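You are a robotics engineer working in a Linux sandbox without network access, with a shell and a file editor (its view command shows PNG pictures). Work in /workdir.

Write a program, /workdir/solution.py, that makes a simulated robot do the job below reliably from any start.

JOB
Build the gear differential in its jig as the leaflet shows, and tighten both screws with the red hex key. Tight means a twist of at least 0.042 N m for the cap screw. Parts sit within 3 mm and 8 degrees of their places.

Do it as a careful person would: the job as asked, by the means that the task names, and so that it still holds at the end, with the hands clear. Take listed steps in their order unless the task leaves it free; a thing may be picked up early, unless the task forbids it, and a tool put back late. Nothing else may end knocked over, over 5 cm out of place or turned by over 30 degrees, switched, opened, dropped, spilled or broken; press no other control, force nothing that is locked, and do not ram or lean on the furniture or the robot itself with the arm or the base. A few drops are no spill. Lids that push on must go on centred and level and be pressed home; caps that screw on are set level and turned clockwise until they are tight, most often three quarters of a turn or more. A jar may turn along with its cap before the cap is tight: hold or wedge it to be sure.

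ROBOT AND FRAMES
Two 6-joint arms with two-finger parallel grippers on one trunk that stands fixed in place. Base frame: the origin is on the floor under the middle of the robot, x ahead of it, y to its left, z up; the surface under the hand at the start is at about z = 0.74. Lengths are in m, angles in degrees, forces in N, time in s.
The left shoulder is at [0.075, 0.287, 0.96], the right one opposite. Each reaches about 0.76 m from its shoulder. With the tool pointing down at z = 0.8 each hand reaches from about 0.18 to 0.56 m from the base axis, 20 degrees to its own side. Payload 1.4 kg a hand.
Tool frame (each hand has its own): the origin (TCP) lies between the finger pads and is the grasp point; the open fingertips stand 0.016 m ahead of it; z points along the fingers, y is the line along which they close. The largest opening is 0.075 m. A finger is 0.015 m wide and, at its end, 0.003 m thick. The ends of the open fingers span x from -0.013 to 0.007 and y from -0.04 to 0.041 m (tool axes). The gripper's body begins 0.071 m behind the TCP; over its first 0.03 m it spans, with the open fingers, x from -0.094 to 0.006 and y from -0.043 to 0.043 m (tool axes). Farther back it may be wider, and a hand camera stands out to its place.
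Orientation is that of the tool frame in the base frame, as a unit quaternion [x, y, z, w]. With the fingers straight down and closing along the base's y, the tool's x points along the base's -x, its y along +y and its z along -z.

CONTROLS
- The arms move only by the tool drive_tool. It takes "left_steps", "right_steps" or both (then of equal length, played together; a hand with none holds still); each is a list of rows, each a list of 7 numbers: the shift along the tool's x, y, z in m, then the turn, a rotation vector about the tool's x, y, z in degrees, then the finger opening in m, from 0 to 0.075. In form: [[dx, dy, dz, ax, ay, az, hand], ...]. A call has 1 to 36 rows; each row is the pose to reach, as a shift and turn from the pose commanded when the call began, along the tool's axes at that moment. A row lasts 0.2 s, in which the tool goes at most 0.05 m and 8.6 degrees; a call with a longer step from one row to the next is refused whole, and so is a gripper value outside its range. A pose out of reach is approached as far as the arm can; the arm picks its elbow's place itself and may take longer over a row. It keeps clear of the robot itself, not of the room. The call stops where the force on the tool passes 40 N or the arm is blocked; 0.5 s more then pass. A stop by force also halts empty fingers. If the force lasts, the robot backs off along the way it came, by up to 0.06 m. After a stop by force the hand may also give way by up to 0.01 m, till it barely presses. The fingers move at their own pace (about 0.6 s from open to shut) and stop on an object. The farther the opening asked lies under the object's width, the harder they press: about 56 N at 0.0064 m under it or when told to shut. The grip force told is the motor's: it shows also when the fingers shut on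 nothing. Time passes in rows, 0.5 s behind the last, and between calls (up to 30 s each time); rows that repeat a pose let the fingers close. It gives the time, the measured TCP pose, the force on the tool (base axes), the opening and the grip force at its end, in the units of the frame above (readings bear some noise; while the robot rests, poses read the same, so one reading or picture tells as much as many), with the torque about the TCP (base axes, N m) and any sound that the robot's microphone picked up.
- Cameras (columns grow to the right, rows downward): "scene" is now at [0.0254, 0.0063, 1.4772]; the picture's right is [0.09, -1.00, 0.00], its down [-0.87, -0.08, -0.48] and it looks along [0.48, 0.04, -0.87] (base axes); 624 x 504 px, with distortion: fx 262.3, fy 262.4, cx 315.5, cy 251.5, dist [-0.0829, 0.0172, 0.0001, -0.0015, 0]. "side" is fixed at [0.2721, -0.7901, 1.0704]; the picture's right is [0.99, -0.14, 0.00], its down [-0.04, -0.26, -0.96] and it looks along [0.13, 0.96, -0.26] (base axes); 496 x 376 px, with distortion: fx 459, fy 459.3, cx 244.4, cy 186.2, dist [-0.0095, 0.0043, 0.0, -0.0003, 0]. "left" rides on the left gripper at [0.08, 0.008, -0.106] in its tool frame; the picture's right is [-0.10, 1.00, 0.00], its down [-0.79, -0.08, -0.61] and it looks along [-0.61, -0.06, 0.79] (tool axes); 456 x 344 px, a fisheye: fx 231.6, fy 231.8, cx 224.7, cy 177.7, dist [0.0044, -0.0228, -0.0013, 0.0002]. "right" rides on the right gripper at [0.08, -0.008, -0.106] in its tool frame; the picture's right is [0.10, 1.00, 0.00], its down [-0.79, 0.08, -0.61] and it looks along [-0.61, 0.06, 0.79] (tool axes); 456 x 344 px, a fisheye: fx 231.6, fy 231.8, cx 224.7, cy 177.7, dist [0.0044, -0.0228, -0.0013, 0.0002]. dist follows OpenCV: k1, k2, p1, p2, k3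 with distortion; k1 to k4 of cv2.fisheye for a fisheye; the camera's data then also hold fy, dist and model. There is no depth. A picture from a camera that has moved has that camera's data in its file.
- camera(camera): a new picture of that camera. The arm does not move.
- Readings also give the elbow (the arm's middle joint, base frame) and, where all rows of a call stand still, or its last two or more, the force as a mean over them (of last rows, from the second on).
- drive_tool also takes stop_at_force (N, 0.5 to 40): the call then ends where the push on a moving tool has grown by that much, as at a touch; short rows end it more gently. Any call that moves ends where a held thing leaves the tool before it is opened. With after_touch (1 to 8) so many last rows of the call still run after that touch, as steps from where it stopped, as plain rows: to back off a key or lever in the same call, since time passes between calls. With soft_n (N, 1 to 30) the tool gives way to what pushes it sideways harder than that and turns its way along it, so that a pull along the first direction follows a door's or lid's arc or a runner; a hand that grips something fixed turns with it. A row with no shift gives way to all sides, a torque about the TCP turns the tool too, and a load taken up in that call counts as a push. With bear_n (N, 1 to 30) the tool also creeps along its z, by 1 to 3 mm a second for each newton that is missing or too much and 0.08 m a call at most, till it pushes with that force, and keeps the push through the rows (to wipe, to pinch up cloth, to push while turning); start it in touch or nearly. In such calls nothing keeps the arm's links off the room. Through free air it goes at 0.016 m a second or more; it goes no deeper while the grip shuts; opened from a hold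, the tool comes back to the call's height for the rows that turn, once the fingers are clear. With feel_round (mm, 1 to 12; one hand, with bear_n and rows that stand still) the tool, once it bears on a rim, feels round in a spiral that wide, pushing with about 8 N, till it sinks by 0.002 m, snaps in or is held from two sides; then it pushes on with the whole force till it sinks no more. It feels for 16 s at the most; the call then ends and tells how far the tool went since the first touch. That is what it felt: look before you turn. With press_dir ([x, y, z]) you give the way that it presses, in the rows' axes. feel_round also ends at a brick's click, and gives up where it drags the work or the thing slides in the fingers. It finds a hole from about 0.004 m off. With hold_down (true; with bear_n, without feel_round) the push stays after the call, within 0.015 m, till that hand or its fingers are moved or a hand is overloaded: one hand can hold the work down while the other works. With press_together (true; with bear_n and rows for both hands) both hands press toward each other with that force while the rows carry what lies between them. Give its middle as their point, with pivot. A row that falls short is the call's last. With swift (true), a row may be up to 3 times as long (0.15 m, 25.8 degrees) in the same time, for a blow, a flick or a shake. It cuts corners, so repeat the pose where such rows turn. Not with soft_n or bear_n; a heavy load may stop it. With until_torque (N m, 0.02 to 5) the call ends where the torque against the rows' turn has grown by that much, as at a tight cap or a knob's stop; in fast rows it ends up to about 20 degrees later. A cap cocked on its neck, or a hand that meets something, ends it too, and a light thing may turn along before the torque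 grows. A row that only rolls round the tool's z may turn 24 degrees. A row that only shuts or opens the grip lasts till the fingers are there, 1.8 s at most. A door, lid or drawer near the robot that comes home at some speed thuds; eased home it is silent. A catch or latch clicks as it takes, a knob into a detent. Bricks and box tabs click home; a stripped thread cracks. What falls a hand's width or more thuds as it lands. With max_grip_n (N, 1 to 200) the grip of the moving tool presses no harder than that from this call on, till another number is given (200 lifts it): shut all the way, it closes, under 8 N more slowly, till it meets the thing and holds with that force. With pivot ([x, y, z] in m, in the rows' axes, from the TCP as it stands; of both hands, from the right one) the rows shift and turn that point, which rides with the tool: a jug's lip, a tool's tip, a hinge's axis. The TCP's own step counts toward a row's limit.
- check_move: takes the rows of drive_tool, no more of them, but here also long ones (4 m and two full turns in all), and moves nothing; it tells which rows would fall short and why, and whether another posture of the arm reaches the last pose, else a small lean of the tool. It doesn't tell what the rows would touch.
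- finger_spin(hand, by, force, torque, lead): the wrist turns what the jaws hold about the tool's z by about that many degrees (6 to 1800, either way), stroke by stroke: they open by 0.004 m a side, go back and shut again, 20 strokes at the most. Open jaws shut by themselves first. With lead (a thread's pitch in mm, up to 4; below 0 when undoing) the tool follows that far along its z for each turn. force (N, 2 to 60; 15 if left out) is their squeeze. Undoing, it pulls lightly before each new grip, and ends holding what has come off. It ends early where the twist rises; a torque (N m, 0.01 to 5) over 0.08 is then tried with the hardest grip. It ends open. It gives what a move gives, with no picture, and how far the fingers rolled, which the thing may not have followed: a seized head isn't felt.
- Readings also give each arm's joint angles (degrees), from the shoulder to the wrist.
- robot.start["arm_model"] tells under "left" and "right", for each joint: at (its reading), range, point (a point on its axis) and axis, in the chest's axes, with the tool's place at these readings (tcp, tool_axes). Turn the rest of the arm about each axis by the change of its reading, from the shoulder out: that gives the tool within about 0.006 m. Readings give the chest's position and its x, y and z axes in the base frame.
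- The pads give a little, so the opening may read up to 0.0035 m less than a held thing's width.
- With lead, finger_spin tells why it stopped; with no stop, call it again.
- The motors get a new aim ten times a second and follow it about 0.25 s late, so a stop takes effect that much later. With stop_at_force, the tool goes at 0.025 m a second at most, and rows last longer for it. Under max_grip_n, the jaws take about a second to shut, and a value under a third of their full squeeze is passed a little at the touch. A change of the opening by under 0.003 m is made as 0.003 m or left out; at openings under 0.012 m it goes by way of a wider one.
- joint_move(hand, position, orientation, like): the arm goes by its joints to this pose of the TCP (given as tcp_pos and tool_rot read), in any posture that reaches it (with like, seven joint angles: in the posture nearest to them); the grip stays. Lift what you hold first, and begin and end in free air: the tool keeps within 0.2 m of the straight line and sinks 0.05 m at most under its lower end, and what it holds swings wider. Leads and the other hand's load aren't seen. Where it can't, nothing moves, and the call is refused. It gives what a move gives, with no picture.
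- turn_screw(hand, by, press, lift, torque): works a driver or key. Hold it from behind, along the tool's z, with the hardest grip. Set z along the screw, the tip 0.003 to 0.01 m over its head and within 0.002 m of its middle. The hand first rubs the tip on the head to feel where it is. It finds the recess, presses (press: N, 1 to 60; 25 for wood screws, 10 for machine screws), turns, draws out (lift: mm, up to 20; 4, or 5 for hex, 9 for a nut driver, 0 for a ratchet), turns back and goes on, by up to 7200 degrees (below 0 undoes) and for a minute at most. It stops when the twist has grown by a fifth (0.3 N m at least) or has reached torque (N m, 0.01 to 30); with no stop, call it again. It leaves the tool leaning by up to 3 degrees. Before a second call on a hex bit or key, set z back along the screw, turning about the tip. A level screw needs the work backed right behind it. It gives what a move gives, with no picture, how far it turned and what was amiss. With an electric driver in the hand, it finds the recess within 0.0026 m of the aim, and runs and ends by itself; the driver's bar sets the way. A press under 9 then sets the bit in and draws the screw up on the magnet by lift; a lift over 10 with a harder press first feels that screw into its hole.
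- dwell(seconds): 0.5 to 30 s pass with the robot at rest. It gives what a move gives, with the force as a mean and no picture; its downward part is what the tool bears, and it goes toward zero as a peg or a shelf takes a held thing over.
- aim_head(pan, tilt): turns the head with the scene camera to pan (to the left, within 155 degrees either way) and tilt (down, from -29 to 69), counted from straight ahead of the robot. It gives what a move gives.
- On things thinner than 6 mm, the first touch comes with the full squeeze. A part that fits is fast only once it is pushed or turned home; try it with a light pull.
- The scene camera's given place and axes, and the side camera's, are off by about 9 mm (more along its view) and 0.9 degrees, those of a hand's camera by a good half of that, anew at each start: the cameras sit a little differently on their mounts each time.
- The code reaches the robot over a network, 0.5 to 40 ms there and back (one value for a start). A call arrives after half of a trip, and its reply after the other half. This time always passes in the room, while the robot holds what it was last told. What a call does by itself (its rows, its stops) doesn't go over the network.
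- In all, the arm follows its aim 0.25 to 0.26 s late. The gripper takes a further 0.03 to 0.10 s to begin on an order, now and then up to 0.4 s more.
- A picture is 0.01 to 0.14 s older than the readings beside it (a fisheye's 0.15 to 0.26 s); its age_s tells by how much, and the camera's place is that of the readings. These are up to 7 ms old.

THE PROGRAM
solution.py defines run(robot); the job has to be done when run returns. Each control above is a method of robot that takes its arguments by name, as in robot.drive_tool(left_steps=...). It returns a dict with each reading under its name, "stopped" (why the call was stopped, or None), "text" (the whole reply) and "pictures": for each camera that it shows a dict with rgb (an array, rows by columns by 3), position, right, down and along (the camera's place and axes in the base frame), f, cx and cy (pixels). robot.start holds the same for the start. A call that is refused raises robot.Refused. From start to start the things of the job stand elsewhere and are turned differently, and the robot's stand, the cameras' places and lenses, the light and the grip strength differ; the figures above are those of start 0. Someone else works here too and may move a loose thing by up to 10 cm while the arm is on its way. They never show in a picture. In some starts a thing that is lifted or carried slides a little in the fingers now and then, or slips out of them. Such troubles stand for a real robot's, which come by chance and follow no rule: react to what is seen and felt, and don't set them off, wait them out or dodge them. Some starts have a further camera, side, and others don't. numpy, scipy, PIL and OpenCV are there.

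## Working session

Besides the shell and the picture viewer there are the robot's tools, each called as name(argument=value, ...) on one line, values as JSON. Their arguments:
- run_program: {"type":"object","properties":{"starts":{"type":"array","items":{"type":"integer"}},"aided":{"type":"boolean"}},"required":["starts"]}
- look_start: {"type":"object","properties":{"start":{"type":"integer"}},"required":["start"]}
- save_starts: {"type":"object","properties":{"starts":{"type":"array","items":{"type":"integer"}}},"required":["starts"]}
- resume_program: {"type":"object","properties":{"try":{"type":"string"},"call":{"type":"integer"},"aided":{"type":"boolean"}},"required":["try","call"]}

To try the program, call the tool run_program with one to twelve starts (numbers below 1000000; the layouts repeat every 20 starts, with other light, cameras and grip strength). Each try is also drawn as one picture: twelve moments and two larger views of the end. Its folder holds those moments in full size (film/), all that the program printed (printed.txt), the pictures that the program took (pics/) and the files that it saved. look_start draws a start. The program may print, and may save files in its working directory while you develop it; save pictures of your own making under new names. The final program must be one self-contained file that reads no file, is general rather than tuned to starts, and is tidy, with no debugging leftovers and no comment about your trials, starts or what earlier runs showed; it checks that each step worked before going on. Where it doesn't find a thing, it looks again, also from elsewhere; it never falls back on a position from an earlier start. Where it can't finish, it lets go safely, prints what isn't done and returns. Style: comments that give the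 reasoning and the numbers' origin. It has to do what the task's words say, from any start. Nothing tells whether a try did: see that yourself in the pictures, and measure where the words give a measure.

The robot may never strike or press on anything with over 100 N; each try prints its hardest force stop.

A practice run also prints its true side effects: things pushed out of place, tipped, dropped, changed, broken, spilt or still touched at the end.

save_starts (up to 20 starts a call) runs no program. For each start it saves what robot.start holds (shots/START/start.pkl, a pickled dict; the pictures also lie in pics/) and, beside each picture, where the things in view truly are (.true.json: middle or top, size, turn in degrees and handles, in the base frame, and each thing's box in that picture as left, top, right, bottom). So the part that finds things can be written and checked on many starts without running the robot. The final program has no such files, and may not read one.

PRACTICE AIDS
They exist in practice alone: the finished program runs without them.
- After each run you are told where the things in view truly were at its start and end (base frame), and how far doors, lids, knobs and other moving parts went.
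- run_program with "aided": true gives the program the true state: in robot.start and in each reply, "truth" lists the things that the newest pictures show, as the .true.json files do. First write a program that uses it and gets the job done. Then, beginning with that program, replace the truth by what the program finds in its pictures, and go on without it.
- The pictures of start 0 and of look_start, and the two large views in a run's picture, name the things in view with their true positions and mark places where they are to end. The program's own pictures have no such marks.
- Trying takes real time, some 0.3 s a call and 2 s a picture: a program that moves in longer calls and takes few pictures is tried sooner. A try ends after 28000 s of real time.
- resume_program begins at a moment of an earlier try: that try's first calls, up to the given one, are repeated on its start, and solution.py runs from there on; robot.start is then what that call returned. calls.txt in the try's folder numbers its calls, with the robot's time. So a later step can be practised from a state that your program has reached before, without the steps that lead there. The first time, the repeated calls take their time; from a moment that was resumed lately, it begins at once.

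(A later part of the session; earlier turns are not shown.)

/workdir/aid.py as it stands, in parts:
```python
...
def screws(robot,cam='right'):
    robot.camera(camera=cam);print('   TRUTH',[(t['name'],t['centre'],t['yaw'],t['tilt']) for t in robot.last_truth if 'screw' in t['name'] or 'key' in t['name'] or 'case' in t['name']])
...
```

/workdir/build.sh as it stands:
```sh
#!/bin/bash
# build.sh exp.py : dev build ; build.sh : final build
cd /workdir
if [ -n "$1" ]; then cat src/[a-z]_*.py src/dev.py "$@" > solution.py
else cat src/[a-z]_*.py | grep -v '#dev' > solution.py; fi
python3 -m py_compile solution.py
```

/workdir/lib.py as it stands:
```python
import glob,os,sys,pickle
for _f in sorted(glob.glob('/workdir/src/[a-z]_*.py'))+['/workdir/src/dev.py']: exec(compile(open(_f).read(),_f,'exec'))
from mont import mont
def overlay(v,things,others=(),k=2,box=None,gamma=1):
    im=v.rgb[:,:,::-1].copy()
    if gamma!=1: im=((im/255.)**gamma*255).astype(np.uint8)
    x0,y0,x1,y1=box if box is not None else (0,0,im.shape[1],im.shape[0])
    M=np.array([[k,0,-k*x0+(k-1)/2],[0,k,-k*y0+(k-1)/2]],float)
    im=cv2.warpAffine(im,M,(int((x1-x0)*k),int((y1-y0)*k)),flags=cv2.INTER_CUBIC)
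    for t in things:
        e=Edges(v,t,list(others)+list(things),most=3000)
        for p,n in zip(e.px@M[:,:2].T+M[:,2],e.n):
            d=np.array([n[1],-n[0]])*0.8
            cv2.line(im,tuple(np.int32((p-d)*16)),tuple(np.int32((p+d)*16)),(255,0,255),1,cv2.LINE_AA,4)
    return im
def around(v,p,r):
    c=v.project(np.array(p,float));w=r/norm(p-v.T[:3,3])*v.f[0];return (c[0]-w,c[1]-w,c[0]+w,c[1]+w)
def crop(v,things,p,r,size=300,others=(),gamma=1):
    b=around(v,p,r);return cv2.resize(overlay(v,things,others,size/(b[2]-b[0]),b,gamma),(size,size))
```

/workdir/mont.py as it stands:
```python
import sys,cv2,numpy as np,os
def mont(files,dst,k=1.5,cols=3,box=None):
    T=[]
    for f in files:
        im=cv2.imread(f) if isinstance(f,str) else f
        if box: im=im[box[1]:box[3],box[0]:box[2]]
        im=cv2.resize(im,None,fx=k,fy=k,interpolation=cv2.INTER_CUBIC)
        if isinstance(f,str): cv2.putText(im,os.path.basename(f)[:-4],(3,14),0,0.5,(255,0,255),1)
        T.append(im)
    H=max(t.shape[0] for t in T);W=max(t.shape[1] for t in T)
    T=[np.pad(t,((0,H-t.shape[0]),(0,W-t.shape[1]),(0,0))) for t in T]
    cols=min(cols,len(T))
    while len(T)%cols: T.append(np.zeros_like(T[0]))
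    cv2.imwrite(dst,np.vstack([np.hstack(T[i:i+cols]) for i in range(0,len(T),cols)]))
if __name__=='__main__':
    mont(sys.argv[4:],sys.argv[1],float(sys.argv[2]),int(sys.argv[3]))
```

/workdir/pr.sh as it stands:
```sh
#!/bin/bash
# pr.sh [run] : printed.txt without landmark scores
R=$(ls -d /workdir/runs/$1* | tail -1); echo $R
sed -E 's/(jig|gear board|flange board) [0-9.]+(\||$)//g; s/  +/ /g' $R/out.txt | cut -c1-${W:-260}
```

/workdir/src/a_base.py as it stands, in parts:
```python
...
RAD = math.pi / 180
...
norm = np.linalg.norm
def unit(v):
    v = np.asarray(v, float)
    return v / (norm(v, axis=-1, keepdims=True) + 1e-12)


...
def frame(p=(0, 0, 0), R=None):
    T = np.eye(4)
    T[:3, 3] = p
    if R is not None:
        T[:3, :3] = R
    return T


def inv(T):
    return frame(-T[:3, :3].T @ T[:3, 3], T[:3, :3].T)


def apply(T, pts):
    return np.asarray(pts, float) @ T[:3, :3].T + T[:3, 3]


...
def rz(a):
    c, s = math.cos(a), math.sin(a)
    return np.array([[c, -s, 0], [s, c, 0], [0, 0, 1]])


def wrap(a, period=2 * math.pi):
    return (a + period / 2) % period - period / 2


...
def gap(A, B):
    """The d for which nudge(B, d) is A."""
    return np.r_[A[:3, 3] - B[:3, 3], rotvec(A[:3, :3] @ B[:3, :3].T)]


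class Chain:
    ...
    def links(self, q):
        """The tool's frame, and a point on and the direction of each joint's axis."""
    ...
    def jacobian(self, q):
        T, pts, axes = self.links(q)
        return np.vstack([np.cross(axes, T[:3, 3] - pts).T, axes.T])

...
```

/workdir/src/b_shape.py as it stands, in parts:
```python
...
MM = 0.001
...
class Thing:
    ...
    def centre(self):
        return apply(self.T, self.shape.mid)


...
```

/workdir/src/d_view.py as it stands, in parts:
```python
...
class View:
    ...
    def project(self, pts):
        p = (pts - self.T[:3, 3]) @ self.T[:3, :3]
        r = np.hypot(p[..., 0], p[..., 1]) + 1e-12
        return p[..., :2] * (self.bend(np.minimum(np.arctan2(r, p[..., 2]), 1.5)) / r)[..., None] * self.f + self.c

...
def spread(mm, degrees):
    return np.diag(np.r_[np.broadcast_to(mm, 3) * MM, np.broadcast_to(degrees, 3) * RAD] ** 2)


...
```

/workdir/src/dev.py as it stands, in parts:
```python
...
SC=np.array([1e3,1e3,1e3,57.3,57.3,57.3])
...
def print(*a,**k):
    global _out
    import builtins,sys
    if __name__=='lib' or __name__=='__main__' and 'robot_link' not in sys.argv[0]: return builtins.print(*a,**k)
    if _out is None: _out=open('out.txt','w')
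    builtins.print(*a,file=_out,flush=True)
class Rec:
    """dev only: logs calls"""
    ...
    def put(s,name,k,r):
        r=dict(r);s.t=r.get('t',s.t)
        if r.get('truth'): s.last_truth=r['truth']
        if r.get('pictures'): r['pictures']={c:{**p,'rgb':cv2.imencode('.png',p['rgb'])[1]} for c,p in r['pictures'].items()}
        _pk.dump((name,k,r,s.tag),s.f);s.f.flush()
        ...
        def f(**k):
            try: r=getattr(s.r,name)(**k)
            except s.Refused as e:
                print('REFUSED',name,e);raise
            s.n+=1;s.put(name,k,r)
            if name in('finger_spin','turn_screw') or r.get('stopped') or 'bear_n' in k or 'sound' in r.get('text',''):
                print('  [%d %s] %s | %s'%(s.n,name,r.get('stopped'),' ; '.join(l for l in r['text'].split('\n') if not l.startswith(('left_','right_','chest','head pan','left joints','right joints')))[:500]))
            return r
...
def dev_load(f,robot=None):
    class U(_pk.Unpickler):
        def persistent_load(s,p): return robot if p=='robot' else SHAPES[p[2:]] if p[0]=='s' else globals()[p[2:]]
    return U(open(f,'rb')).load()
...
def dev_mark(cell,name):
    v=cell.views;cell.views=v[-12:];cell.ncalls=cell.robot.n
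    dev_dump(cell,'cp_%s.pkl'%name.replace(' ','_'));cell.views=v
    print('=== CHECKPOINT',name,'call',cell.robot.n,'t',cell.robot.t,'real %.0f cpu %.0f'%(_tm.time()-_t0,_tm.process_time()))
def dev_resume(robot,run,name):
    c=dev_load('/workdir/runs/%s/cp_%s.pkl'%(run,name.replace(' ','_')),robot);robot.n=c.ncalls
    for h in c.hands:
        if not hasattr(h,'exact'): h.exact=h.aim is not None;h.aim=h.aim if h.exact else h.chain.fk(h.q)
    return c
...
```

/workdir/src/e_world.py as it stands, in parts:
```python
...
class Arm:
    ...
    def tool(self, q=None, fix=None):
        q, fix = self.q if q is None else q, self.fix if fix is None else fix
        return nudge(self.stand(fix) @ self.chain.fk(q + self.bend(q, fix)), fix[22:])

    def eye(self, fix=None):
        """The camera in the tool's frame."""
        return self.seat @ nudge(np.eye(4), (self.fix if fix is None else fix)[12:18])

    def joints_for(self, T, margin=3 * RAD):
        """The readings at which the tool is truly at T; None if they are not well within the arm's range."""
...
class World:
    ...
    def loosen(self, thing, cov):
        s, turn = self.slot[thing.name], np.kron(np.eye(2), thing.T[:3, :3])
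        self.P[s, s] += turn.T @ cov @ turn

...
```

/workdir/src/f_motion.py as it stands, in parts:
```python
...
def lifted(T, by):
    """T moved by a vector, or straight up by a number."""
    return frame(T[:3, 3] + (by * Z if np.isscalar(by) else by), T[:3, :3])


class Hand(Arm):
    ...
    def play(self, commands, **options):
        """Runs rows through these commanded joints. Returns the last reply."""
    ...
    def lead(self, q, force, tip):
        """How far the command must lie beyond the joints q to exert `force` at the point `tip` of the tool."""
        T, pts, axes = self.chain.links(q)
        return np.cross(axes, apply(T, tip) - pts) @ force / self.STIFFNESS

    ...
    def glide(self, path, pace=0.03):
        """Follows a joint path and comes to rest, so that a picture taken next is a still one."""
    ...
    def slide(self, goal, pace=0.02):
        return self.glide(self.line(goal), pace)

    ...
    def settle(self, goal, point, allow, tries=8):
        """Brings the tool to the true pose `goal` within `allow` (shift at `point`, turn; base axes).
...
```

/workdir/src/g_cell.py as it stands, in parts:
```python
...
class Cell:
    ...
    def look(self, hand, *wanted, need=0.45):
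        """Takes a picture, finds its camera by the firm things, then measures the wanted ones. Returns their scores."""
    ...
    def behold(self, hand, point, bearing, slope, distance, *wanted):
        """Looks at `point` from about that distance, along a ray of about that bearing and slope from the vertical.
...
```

```bash
cd /workdir; cat > exp12.py <<'EOF'
def run(robot):
    robot=Rec(robot);c=dev_resume(robot,'025_start1','stroke1');hand=c.right;key=c.things['key'];a0=c.a0;top=c.top.copy()+[.0005,0,-.0063]
    G=c.world.grips['key'][1];tip=G[:3,3];rng=np.random.default_rng(1)
    pose=lambda a,z:frame(top+z*Z,rz(a*RAD))@inv(G)
    arc=lambda a,b,z:[hand.joints_for(pose(t,z),1.5*RAD) for t in np.linspace(a,b,2+int(abs(a-b)/6))]
    def turn(a,b,z,F,hold=1):
        path=np.array(arc(a,b,z));way=np.clip(np.diff(path,axis=0)/(.04*RAD),-1,1)
        cmd=[q+w*hand.band+hand.lead(q,-F*Z,tip) for q,w in zip(path[1:],way)]
        r=hand.play(cmd+cmd[-1:]*hold);lag=wrap(math.atan2(key.T[1,0],key.T[0,0])/RAD-b,360);d=(key.T[:3,3]-top)*1e3
        print('   %4d'%(a0-b),d.round(1),'lag %.2f dq %.2f'%(lag,(cmd[-1]-hand.q)[5]/RAD),'T',r['right_wrist_torque'][2],[l for l in r['text'].split('\n') if 'sound' in l or 'crack' in l or 'hear' in l]);return lag,d
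    a=0;F=3
    for n in range(9):
        J=hand.chain.jacobian(hand.q);v=np.cross(J[3:,1],top-hand.chain.links(hand.q)[1][1]);off=v/v[2]*.0015
        for i in range(2):
            c.look(hand);hand.settle(lifted(pose(a0-a,0),off),top+off,np.array((.25,.25,.7,1,1,4))/SC,5)
        q=hand.q.copy();dq=np.zeros(6);dq[1]=hand.band[1]+.0015/abs(v[2])
        hand.play([q+dq+hand.lead(q,-1*Z,tip),q+dq+hand.lead(q,-F*Z,tip)]);d=(key.T[:3,3]-top)*1e3;print('down',d.round(1),hand.force)
        lag=0;marked=0;first=a
        while a<187 and lag<12:
            inside=d[2]<-1.6 and norm(d[:2])<2.2
            if not inside and (norm(d[:2])>1.8 and a>first): break
            step=(6 if lag<.5 else 2) if inside else 12
            lag,d=turn(a0-a,a0-a-step,-.001,F+2*inside,0 if not inside else 1);a+=step
            if d[2]<-1.6 and not marked: marked=1;c.a=a;c.top2=top;dev_mark(c,'in%d'%n)
        screws(robot,'scene')
        if lag>=12: break
        turn(a0-a,a0-a+2.5,-.001,0);a-=2.5
        hand.slide(pose(a0-a,.004),.004);print('up',((key.T[:3,3]-top)*1e3).round(1))
        if a>130: hand.glide(arc(a0-a,a0,.004),.04);a=0
        c.a=a;c.top2=top;dev_mark(c,'stroke%d'%n)
        if any(f.startswith('cp_in') for f in _os.listdir('.')) and n>=5: break
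EOF
./build.sh aid.py exp12.py
```

```text
(no output)
```

resume_program(try="025_start1", call=667, aided=true)

```text
start 1: the program ran to its end; ended at 1211 s after 153 calls; force stops 0; side effects: dif key is still touched; picture: runs/027_start1/film.png
truly, at the start (base frame, m): differential case middle [0.245, 0.128, 0.762], turned 81.0 degrees; sun gear middle [0.364, 0.384, 0.759], turned 28.0 degrees; planet cross middle [0.46, 0.142, 0.748], turned 54.0 degrees; sun gear middle [0.41, 0.285, 0.767], turned -90.0 degrees; gasket middle [0.29, -0.144, 0.758], turned -85.0 degrees; ring gear middle [0.461, -0.132, 0.75], turned 102.0 degrees; hub bearing middle [0.283, -0.215, 0.76], turned -85.0 degrees; drive cup middle [0.27, 0.192, 0.759], turned 57.0 degrees; cap screw middle [0.36, -0.135, 0.757], turned -175.0 degrees; cap screw middle [0.293, -0.259, 0.757], turned -130.0 degrees; red hex key middle [0.397, -0.229, 0.795], turned -85.0 degrees; flange board middle [0.339, -0.186, 0.762], turned -85.0 degrees; differential jig middle [0.355, 0.02, 0.761], turned -90.0 degrees; gear board middle [0.355, 0.23, 0.759], turned -90.0 degrees
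truly, at the end (base frame, m): differential case middle [0.355, 0.02, 0.791], turned 90.0 degrees; sun gear middle [0.344, 0.464, 0.75], turned 25.0 degrees; sun gear middle [0.355, 0.02, 0.823], turned -139.0 degrees; ring gear middle [0.355, 0.021, 0.819], turned 90.0 degrees; hub bearing middle [0.283, -0.215, 0.76], turned -85.0 degrees; drive cup middle [0.27, 0.192, 0.759], turned 57.0 degrees; cap screw middle [0.293, -0.259, 0.757], turned -130.0 degrees; red hex key middle [0.355, 0.039, 0.869], turned -83.0 degrees; differential jig middle [0.355, 0.02, 0.761], turned -90.0 degrees; gear board middle [0.355, 0.23, 0.759], turned -90.0 degrees; flange board middle [0.339, -0.186, 0.762], turned -85.0 degrees; differential leaflet middle [0.681, 0.074, 0.873], turned -104.0 degrees
```

```bash
cd /workdir; ./pr.sh 027 | cut -c1-170 | grep -v '^ *settle \|look' | sed 's/ \[\]$//; s/differential //'
```

```text
/workdir/runs/027_start1
down [-0.4 0.1 -0.6] [-0.2 0.4 5.4]
 12 [-0.4 0.3 0. ] lag 0.04 dq 0.85 T -0.01
 24 [-0.5 0.4 0. ] lag 0.33 dq 1.11 T 0.03
 36 [-0.3 0.1 0.1] lag 0.94 dq 1.75 T 0.0
 48 [-0.4 0.2 0.1] lag 0.86 dq 1.64 T -0.01
 60 [ 0.2 -0.5 0.1] lag 0.82 dq 1.65 T 0.05
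 72 [ 0.4 -0.5 -0.1] lag 0.81 dq 1.60 T 0.03
 84 [ 0.5 -0.7 -0.1] lag 0.05 dq 0.86 T 0.02
 96 [ 0.7 -1.3 -0.4] lag 0.95 dq 1.75 T -0.01
 108 [ 0.5 -1.4 -0.8] lag 0.24 dq 1.05 T 0.03
 120 [ 0.7 -1.5 -0.7] lag 1.02 dq 1.81 T 0.03
 132 [ 0.8 -1.5 -0.7] lag 1.09 dq 1.90 T 0.05
 144 [ 0.8 -1.4 -0.6] lag 1.06 dq 1.86 T 0.04
 156 [ 0.8 -1.7 -0.7] lag 1.16 dq 1.95 T 0.05
 TRUTH [('case', [0.355, 0.02, 0.791], 90.0, 0), ('cap screw', [0.355, 0.042, 0.81], -137.0, 0), ('cap screw', [0.293, -0.259, 0.757], -130.0, 0), ('red hex 
 153 [-1.2 -0.4 0.5] lag 0.11 dq -0.80 T -0.03
up [0. 0.8 4.7]
=== CHECKPOINT stroke0 call 690 t 1074.5 real 56 cpu 2
down [-0.5 0. -0.9] [-1.9 -0.7 2.9]
 12 [ 0.4 0. -0.2] lag 0.96 dq 1.83 T 0.02
 24 [ 0.6 0. -0.1] lag 1.04 dq 1.91 T 0.07
 36 [ 0.7 -0.1 0. ] lag 0.86 dq 1.67 T 0.05
 48 [ 1.8 -0.6 0. ] lag 0.94 dq 1.84 T 0.01
 TRUTH [('case', [0.355, 0.02, 0.791], 90.0, 0), ('cap screw', [0.293, -0.259, 0.757], -130.0, 0), ('red hex key', [0.356, 0.04, 0.866], -85.0, 0)]
 45 [ 0.7 0.2 -0.3] lag -0.03 dq -0.80 T -0.05
up [1.7 0.5 4.4]
=== CHECKPOINT stroke1 call 709 t 1095.1 real 84 cpu 2
down [-0.9 -1.3 -1.1] [-1.1 -0.7 5. ]
 57 [-0. -1.5 -0.2] lag 0.90 dq 1.65 T 0.03
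 69 [ 0. -1.3 -0.2] lag 0.26 dq 0.99 T 0.08
 81 [ 0.2 -2. -0.1] lag -0.10 dq 0.69 T 0.0
 TRUTH [('case', [0.355, 0.02, 0.791], 90.0, 0), ('cap screw', [0.355, 0.042, 0.81], -145.0, 0), ('cap screw', [0.293, -0.259, 0.757], -130.0, 0), ('red hex 
 79 [-0.1 -0.6 -0.4] lag 0.03 dq -0.74 T -0.05
up [-0.2 -1.8 1.8]
=== CHECKPOINT stroke2 call 720 t 1105.6 real 102 cpu 3
down [ 0. -0.2 -0.8] [-0.7 0.1 5.2]
 91 [ 1.6 -1.3 -0.4] lag 0.89 dq 1.78 T 0.03
 TRUTH [('case', [0.355, 0.02, 0.791], 90.0, 0), ('cap screw', [0.293, -0.259, 0.757], -130.0, 0), ('red hex key', [0.355, 0.04, 0.866], -128.0, 0)]
 88 [ 0.3 -0.4 0.1] lag 0.06 dq -0.68 T -0.02
up [-1.2 -1.2 0.2]
=== CHECKPOINT stroke3 call 737 t 1123.2 real 123 cpu 3
down [-0.4 -0.1 -1. ] [ 0.5 -0.1 4.2]
 100 [ 1. -1. -0.6] lag 1.01 dq 1.81 T 0.01
 112 [ 1.4 -1.3 -1. ] lag 0.88 dq 1.72 T 0.05
 TRUTH [('case', [0.355, 0.02, 0.791], 90.0, 0), ('cap screw', [0.293, -0.259, 0.757], -130.0, 0), ('red hex key', [0.354, 0.041, 0.866], -149.0, 0)]
 110 [0.7 0. 0.5] lag 0.15 dq -0.64 T -0.05
up [-0.5 -0.9 5. ]
=== CHECKPOINT stroke4 call 755 t 1141.0 real 146 cpu 4
down [ 0.2 -0.4 -1. ] [ 0. -0.7 3.5]
 122 [ 1.3 -1.4 -0.7] lag 0.93 dq 1.76 T 0.04
 TRUTH [('case', [0.355, 0.02, 0.791], 90.0, 0), ('cap screw', [0.293, -0.259, 0.757], -130.0, 0), ('red hex key', [0.354, 0.041, 0.866], -158.0, 0)]
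 119 [-0. 0.1 0.2] lag 0.24 dq -0.62 T -0.04
up [-0.1 0.9 5.3]
=== CHECKPOINT stroke5 call 772 t 1158.8 real 166 cpu 5
down [ 0.1 -0.6 -0.8] [-1.2 -1.7 4.1]
 131 [ 1.3 -1.3 -0.7] lag 0.88 dq 1.66 T 0.05
 TRUTH [('case', [0.355, 0.02, 0.791], 90.0, 0), ('cap screw', [0.293, -0.259, 0.757], -130.0, 0), ('red hex key', [0.354, 0.041, 0.866], -168.0, 0)]
 129 [ 0.5 -0.1 0.4] lag 0.09 dq -0.73 T -0.03
up [-0.7 -0.9 3. ]
=== CHECKPOINT stroke6 call 783 t 1168.8 real 180 cpu 5
down [-0.2 -0.7 -1.1] [0.3 0.2 4.9]
 141 [ 0.4 -1.6 -1. ] lag 0.98 dq 1.77 T 0.02
 153 [ 0.6 -1.7 -0.9] lag 0.95 dq 1.75 T 0.02
 TRUTH [('case', [0.355, 0.02, 0.791], 90.0, 0), ('cap screw', [0.355, 0.042, 0.81], -147.0, 0), ('cap screw', [0.293, -0.259, 0.757], -130.0, 0), ('red hex 
 150 [-0.7 0. 0.2] lag 0.13 dq -0.81 T -0.03
up [-0.6 -1.1 3.4]
=== CHECKPOINT stroke7 call 802 t 1192.7 real 211 cpu 6
down [-0. -0.2 -0.8] [0.3 0.6 4.8]
 12 [ 0.4 -0.8 -0.2] lag 0.91 dq 1.73 T 0.01
 24 [ 1. -1.3 -0.3] lag 0.93 dq 1.79 T 0.01
 36 [ 0.8 -1.2 -0.3] lag 0.90 dq 1.74 T 0.04
 48 [ 1.4 -1.7 -0.1] lag 0.96 dq 1.83 T 0.0
 TRUTH [('case', [0.355, 0.02, 0.791], 90.0, 0), ('cap screw', [0.293, -0.259, 0.757], -130.0, 0), ('red hex key', [0.356, 0.039, 0.866], -85.0, 1)]
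 45 [0.6 0.5 0.4] lag 0.14 dq -0.60 T -0.04
up [-0.9 -0.6 2.7]
=== CHECKPOINT stroke8 call 820 t 1211.2 real 237 cpu 7
```

```bash
cd /workdir; cat > t11.py <<'EOF'
from lib import *
ims=[]
for f in ['022_start1/v/0334','022_start1/v/0336','023_start1/v/0338','025_start1/v/0616','027_start1/v/0691','027_start1/v/0803']:
    try: v,th,w,tool=dev_load('runs/'+f+'.pkl')
    except Exception as e: print(f,e);continue
    k=[t for t in th if t.name=='key'][0];p=v.project(k.T[:3,3]);print(f,p,(inv(tool)@k.T)[:3,3],(inv(v.T)@k.T)[:3,3],(inv(k.T)@v.T)[:3,3])
    ims.append(overlay(v,[],k=2.2,box=(150,90,310,300),gamma=.8))
    ims.append(overlay(v,[k],k=2.2,box=(150,90,310,300),gamma=.8))
mont(ims,'view/a.png',1,6)
EOF
ls runs/022_start1/v runs/023_start1/v | head -30 | tr '\n' ' '; python3 t11.py
```

```text
runs/022_start1/v: 0319.pkl 0322.pkl 0324.pkl 0326.pkl 0329.pkl 0331.pkl 0333.pkl 0336.pkl 0338.pkl 0344.pkl 0351.pkl 0353.pkl 0355.pkl 0357.pkl 0359.pkl  runs/023_start1/v: 0338.pkl 0344.pkl 0355.pkl 0359.pkl 0365.pkl 0377.pkl 0381.pkl 0385.pkl 0392.pkl 0396.pkl 0401.pkl 0409.pkl 022_start1/v/0334 [Errno 2] No such file or directory: 'runs/022_start1/v/0334.pkl'
022_start1/v/0336 [226.809 102.097] [ 0.021 -0.     0.079] [ 0.002 -0.062  0.183] [0.106 0.008 0.161]
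023_start1/v/0338 [226.808 102.1  ] [ 0.021 -0.     0.079] [ 0.002 -0.062  0.183] [0.106 0.008 0.161]
025_start1/v/0616 [226.776 102.521] [0.021 0.    0.079] [ 0.002 -0.062  0.184] [0.106 0.008 0.162]
027_start1/v/0691 [226.774 102.541] [0.021 0.    0.079] [ 0.002 -0.062  0.184] [0.106 0.008 0.162]
027_start1/v/0803 [226.775 102.545] [0.021 0.    0.079] [ 0.002 -0.062  0.184] [0.106 0.008 0.162]
```

View /workdir/view/a.png

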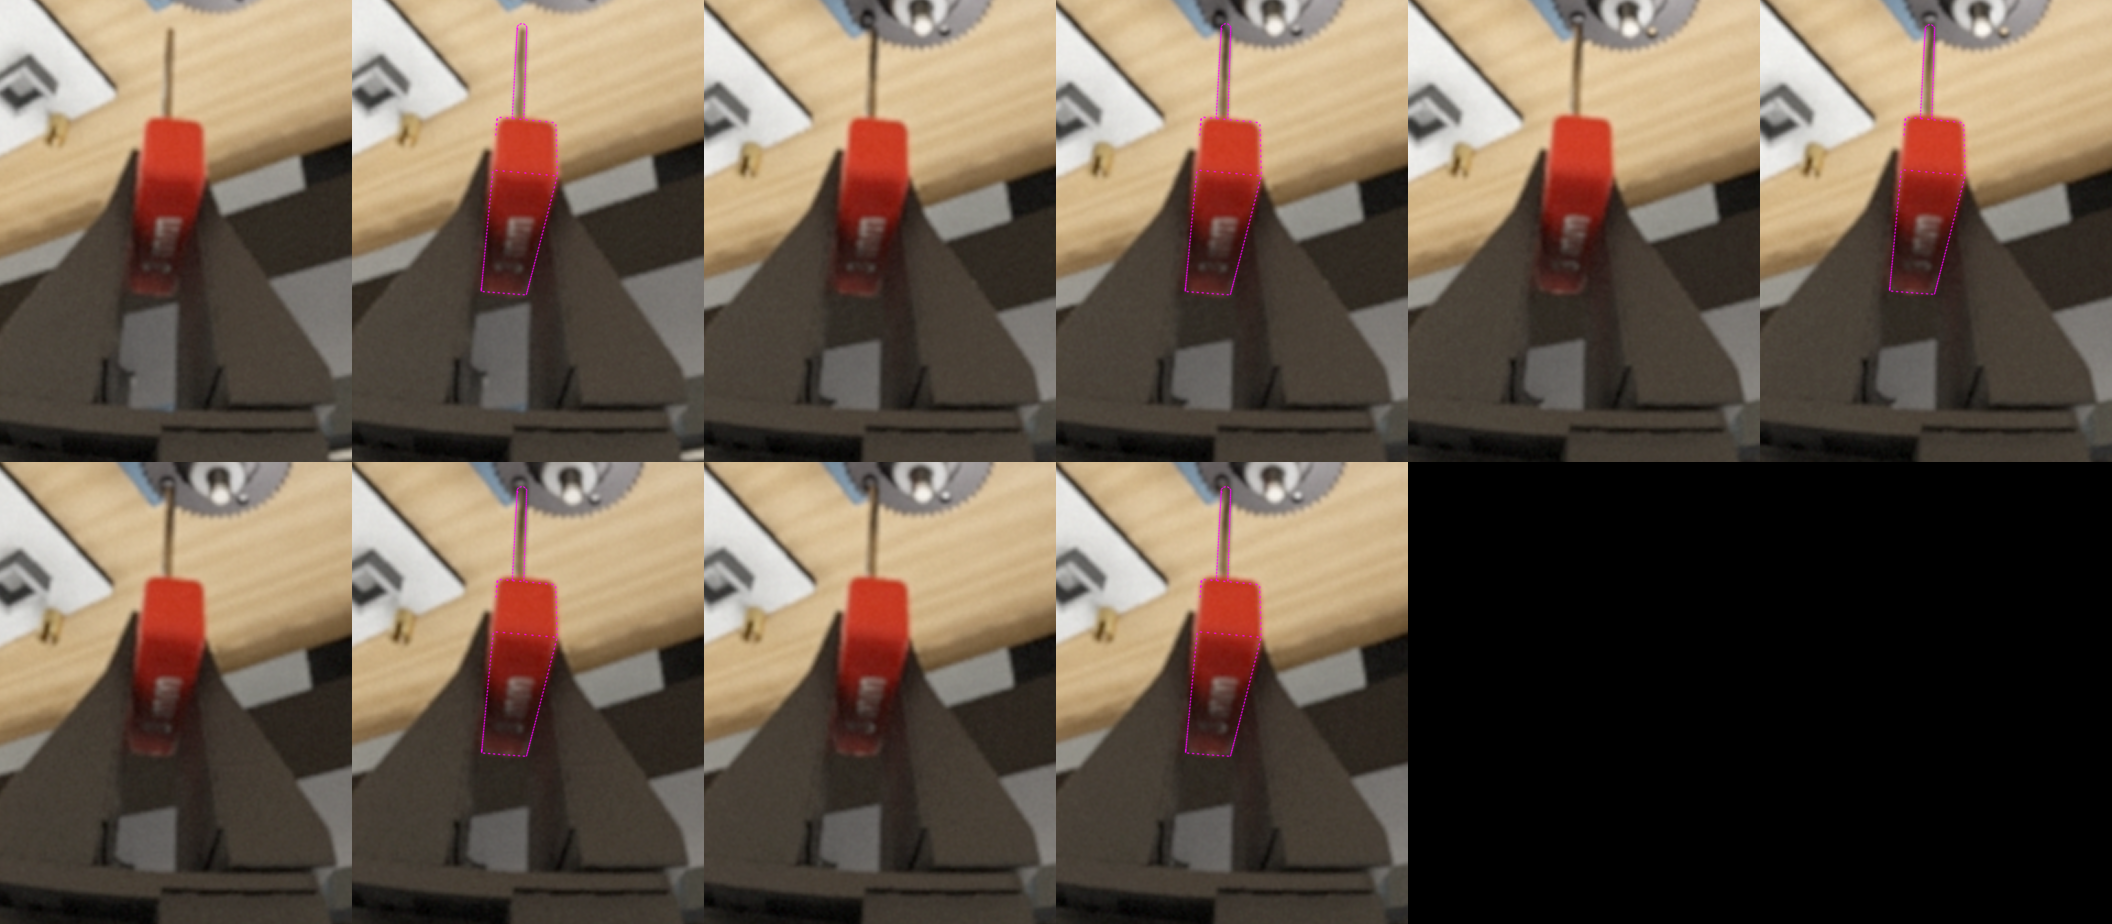

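```bash
cd /workdir; cat > exp13.py <<'EOF'
def run(robot):
    robot=Rec(robot);c=dev_resume(robot,'025_start1','stroke1');hand=c.right;key=c.things['key'];a0=c.a0;top=c.top.copy()+[0,0,-.005]
    ring=c.things['ring'];sc=c.things['first screw'];print(top,ring.T[:3,3]);sc.T=frame(top-.018*Z);c.world.put(sc,spread(.7,.3));c.world.loosen(ring,spread([.5,.5,.1],[.1,.1,1]))
    G=lambda:c.world.grips['key'][1];G0=G().copy()
    pose=lambda a,z:frame(top+z*Z,rz(a*RAD))@inv(G())
    arc=lambda a,b,z:[hand.joints_for(pose(t,z),1.5*RAD) for t in np.linspace(a,b,2+int(abs(a-b)/6))]
    print(c.behold(c.left,top,-90,55,.2,sc),c.left.q/RAD,c.views[-1].T[:3,3]-top)
    ray=unit(key.centre()-(hand.tool()@hand.eye())[:3,3]);cov=spread(.5,[1,1,.3]);cov[:3,:3]+=np.outer(ray,ray)*.0025**2;c.world.loosen(key,cov)
    b=0
    for a in(0,60,120,180,90,0):
        if a!=b: hand.glide(arc(a0-b,a0-a,.006),.04)
        b=a;c.look(hand);c.look(c.left,key,sc);print('G',(gap(inv(G0)@G(),np.eye(4))*SC).round(2),'tip',((key.T[:3,3]-top)*1e3).round(1),'screw',(apply(sc.T,.018*Z)-top)*1e3,'ring',ring.T[:3,3]*1e3);screws(robot,'left')
    c.top2=top;dev_mark(c,'calibrated')
EOF
./build.sh aid.py exp13.py
```

```text
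(no output)
```

resume_program(try="025_start1", call=667, aided=true)

```text
start 1: the program ran to its end; ended at 1068 s after 23 calls; force stops 0; side effects: dif key is still touched; picture: runs/028_start1/film.png
truly, at the start (base frame, m): differential case middle [0.245, 0.128, 0.762], turned 81.0 degrees; sun gear middle [0.364, 0.384, 0.759], turned 28.0 degrees; planet cross middle [0.46, 0.142, 0.748], turned 54.0 degrees; sun gear middle [0.41, 0.285, 0.767], turned -90.0 degrees; gasket middle [0.29, -0.144, 0.758], turned -85.0 degrees; ring gear middle [0.461, -0.132, 0.75], turned 102.0 degrees; hub bearing middle [0.283, -0.215, 0.76], turned -85.0 degrees; drive cup middle [0.27, 0.192, 0.759], turned 57.0 degrees; cap screw middle [0.36, -0.135, 0.757], turned -175.0 degrees; cap screw middle [0.293, -0.259, 0.757], turned -130.0 degrees; red hex key middle [0.397, -0.229, 0.795], turned -85.0 degrees; flange board middle [0.339, -0.186, 0.762], turned -85.0 degrees; differential jig middle [0.355, 0.02, 0.761], turned -90.0 degrees; gear board middle [0.355, 0.23, 0.759], turned -90.0 degrees
truly, at the end (base frame, m): differential case middle [0.355, 0.02, 0.791], turned 90.0 degrees; sun gear middle [0.344, 0.464, 0.75], turned 25.0 degrees; sun gear middle [0.355, 0.02, 0.823], turned -139.0 degrees; ring gear middle [0.355, 0.021, 0.819], turned 90.0 degrees; hub bearing middle [0.283, -0.215, 0.76], turned -85.0 degrees; drive cup middle [0.27, 0.192, 0.759], turned 57.0 degrees; cap screw middle [0.355, 0.042, 0.811], turned -17.0 degrees; cap screw middle [0.293, -0.259, 0.757], turned -130.0 degrees; red hex key middle [0.357, 0.041, 0.873], turned -38.0 degrees; differential jig middle [0.355, 0.02, 0.761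], turned -90.0 degrees; gear board middle [0.355, 0.23, 0.759], turned -90.0 degrees; flange board middle [0.339, -0.186, 0.762], turned -85.0 degrees; differential leaflet middle [0.681, 0.074, 0.873], turned -104.0 degrees
```

```bash
cd /workdir; ./pr.sh 028 | cut -c1-250 | grep -v '^ *settle ' | sed 's/ \[\]$//; s/differential //'; python3 show.py 028 -t key -r 55 -z -25 -b -c 6 -s 300
```

```text
/workdir/runs/028_start1
[0.355 0.042 0.819] [0.355 0.02 0.807]
None [ 28.785 -1.797 106.099 74.9 0.81 28.097] [-0.078 0.074 0.16 ]
 look 668 right ring 0.67
 look 669 left key 0.64 [ 1.1 -1.2 1.4 0.1 -0.2 -0.1] v1.5 m1|first screw 0.20 [-0.4 1.3 0.9 -0.1 0.2 0. ] v0.6 m0
G [ 1.35 0.07 1.49 0.1 -0.07 -0.04] tip [ 2.2 -2.5 11.4] screw [0. 0. 0.] ring [355.778 20.866 807.165]
 TRUTH [('case', [0.355, 0.02, 0.791], 90.0, 0), ('cap screw', [0.355, 0.042, 0.811], -17.0, 0), ('cap screw', [0.293, -0.259, 0.757], -130.0, 0), ('red hex key', [0.356, 0.039, 0.878], -38.0, 0)]
 look 672 right ring 0.63|case 0.17
 look 673 left key 0.58 [ 0.3 -1.7 -0.4 -0.2 -0.2 0.4] v0.7 m1|first screw 0.22 [ 0.7 -1.2 -0.9 -0.1 0.1 0. ] v0.6 m0
G [ 1.81 0.02 1.76 0.24 -0.19 0.14] tip [-1. -3.7 -3.1] screw [0. 0. 0.] ring [355.686 20.942 807.155]
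 TRUTH [('case', [0.355, 0.02, 0.791], 90.0, 0), ('cap screw', [0.293, -0.259, 0.757], -130.0, 0), ('red hex key', [0.354, 0.039, 0.863], -98.0, 1)]
 look 676 right ring 0.63|case 0.57
 look 677 left key 0.85 [ 1.1 -1.6 -1.1 0.2 -0.4 0.1] v0.6 m1|first screw 0.14 [-0.5 1.2 0.9 -0. 0.1 0. ] v0.6 m0
G [ 1.38 -0.01 1.75 0.19 0.12 0.16] tip [-2.5 0.4 3.3] screw [0. 0. 0.] ring [355.622 20.916 807.13 ]
 TRUTH [('case', [0.355, 0.02, 0.791], 90.0, 0), ('cap screw', [0.293, -0.259, 0.757], -130.0, 0), ('red hex key', [0.352, 0.042, 0.869], -157.0, 1)]
 look 680 right ring 0.59
 look 681 left key 0.81 [ 0.6 -0.6 -0.3 -0.3 0.4 -0.2] v0.6 m1|first screw 0.23 [-0.5 0.8 0.6 0.1 -0. -0. ] v0.6 m0
G [1.43 0.07 1.89 0.39 0.05 0.1 ] tip [-1.6 -1.3 7.6] screw [0. 0. 0.] ring [355.561 20.833 807.135]
 TRUTH [('case', [0.355, 0.02, 0.791], 90.0, 0), ('cap screw', [0.355, 0.042, 0.811], -17.0, 0), ('cap screw', [0.293, -0.259, 0.757], -130.0, 0), ('red hex key', [0.353, 0.041, 0.874], 143.0, 1)]
 look 684 right ring 0.57|case 0.26
 look 685 left key 0.83 [ 0.7 -2.5 -1. 0.3 -0.6 0.1] v0.5 m2|first screw 0.38 [-1. 2.7 1.9 -0.1 0.3 0. ] v0.6 m0
G [1.38 0.16 2.03 0.56 0.26 0.12] tip [ 0.4 -3.7 -0.1] screw [0. 0. 0.] ring [355.495 20.767 807.111]
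 TRUTH [('case', [0.355, 0.02, 0.791], 90.0, 0), ('cap screw', [0.293, -0.259, 0.757], -130.0, 0), ('red hex key', [0.355, 0.039, 0.865], -128.0, 1)]
 look 688 right ring 0.69|case 0.32
 look 689 left key 0.69 [ 0.4 -0.7 -0.4 0.1 -0.4 -0.1] v0.5 m0|first screw 0.30 [-0.7 1.6 1.1 -0. -0. 0. ] v0.6 m0
G [1.51 0.28 2.1 0.68 0.17 0.08] tip [ 2.6 -0.2 7.3] screw [0. 0. 0.] ring [355.546 20.824 807.085]
 TRUTH [('case', [0.355, 0.02, 0.791], 90.0, 0), ('cap screw', [0.355, 0.042, 0.811], -17.0, 0), ('cap screw', [0.293, -0.259, 0.757], -130.0, 0), ('red hex key', [0.357, 0.041, 0.873], -38.0, 1)]
=== CHECKPOINT calibrated call 690 t 1067.7 real 51 cpu 5
[668, 669, 672, 673, 676, 677, 680, 681, 684, 685, 688, 689]
```

View /workdir/view/a.png

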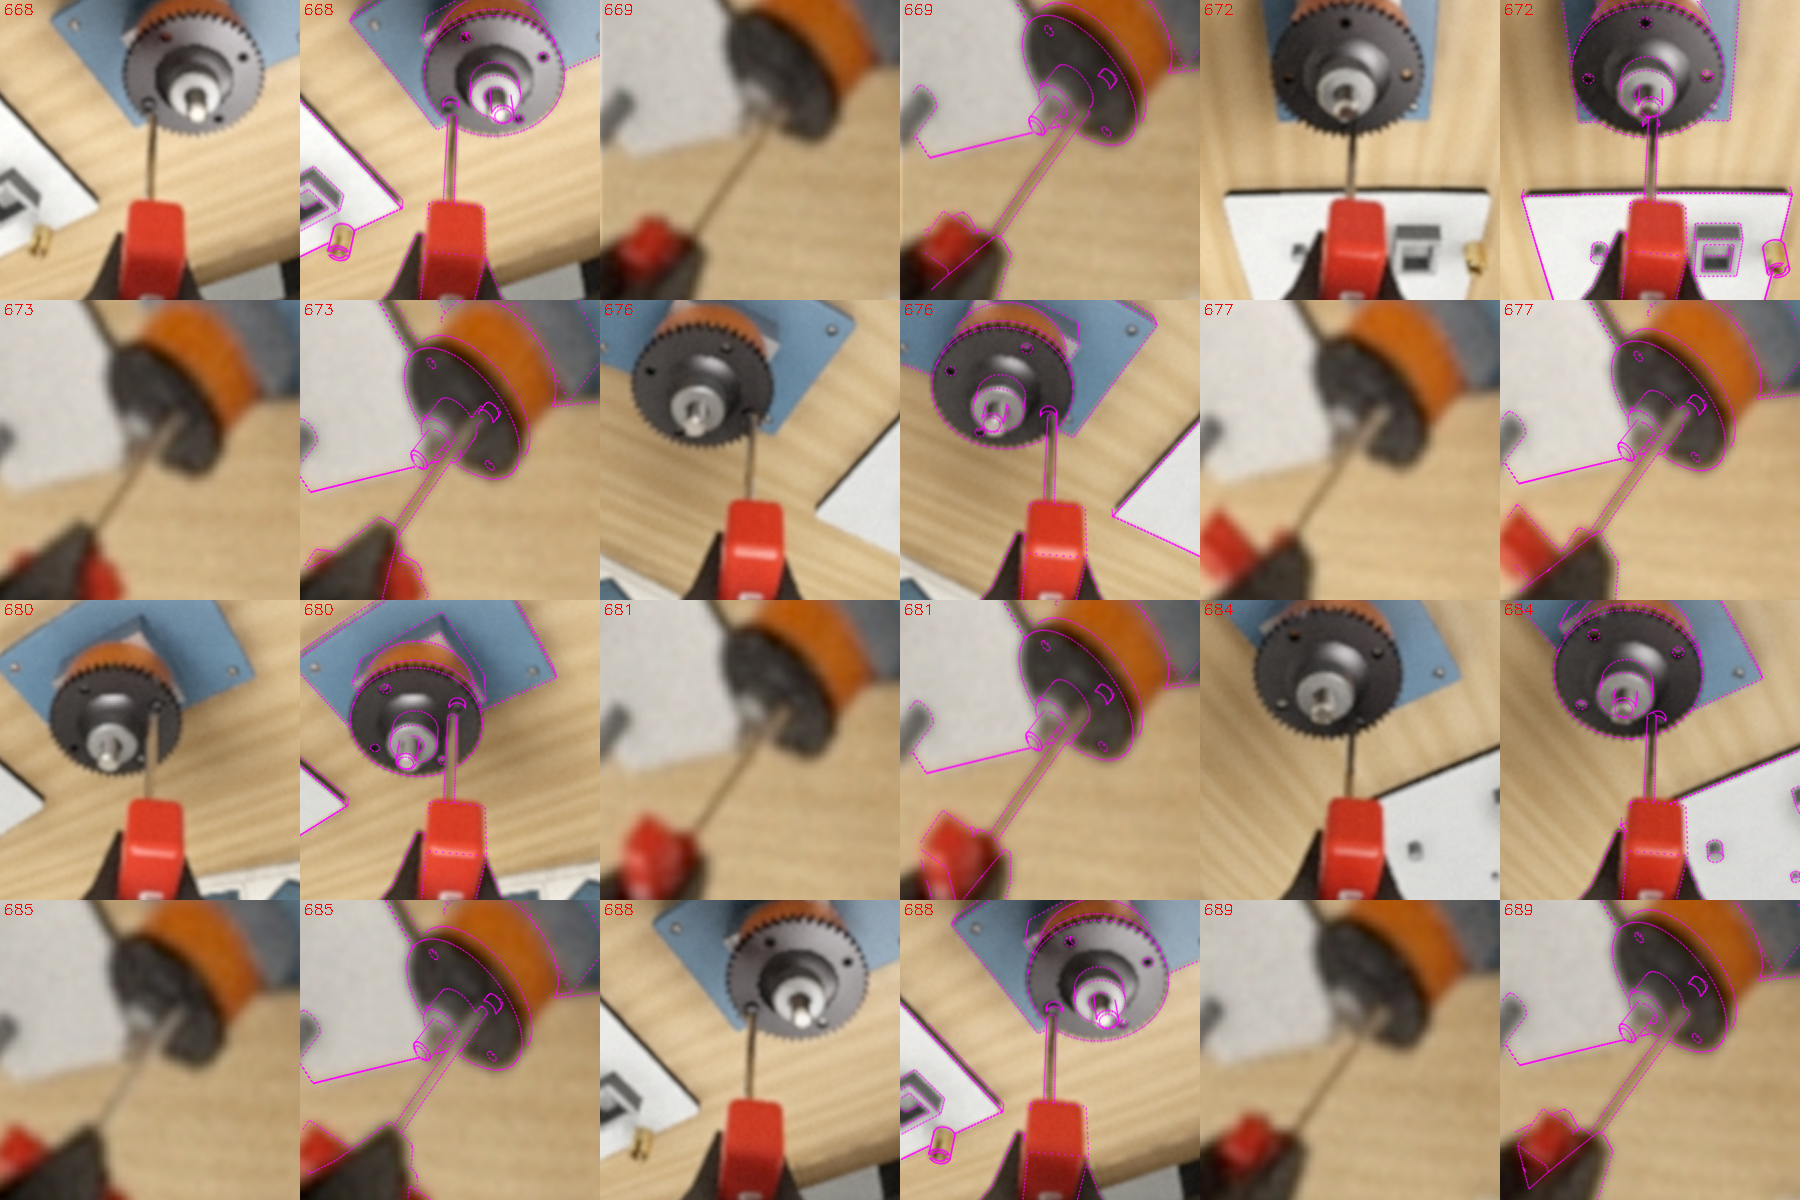

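```bash
cd /workdir; cat > t12.py <<'EOF'
from lib import *
def flat(v,T,z,r=34,k=8):
    g=(np.stack(np.meshgrid(np.arange(-r*k,r*k),np.arange(r*k,-r*k,-1)),-1)/k)*MM
    pts=apply(T,np.concatenate([g,np.full(g.shape[:2]+(1,),z*MM)],-1))
    px=v.project(pts).astype(np.float32)
    im=cv2.remap(v.rgb,px,None,cv2.INTER_CUBIC)[:,:,::-1]
    im=((im/255.)**.6*255).astype(np.uint8).copy()
    for a in range(4):
        c=np.array([r*k+22.5*k*math.cos(a*math.pi/2),r*k-22.5*k*math.sin(a*math.pi/2)]).round().astype(int)
        cv2.drawMarker(im,tuple(map(int,c)),(0,0,255),cv2.MARKER_CROSS,6,1)
    cv2.circle(im,(r*k,r*k),int(28.8*k),(255,0,255),1)
    return im
if __name__=='__main__':
  ims=[]
  for f in ['028_start1/v/0668','028_start1/v/0672','028_start1/v/0676','028_start1/v/0680','028_start1/v/0684','028_start1/v/0688']:
    v,th,w,tool=dev_load('runs/'+f+'.pkl')
    k=[t for t in th if t.name=='ring'][0];ims.append(flat(v,k.T,7.2))
  mont(ims,'view/a.png',1,3)
EOF
python3 t12.py
```

```text
(no output)
```

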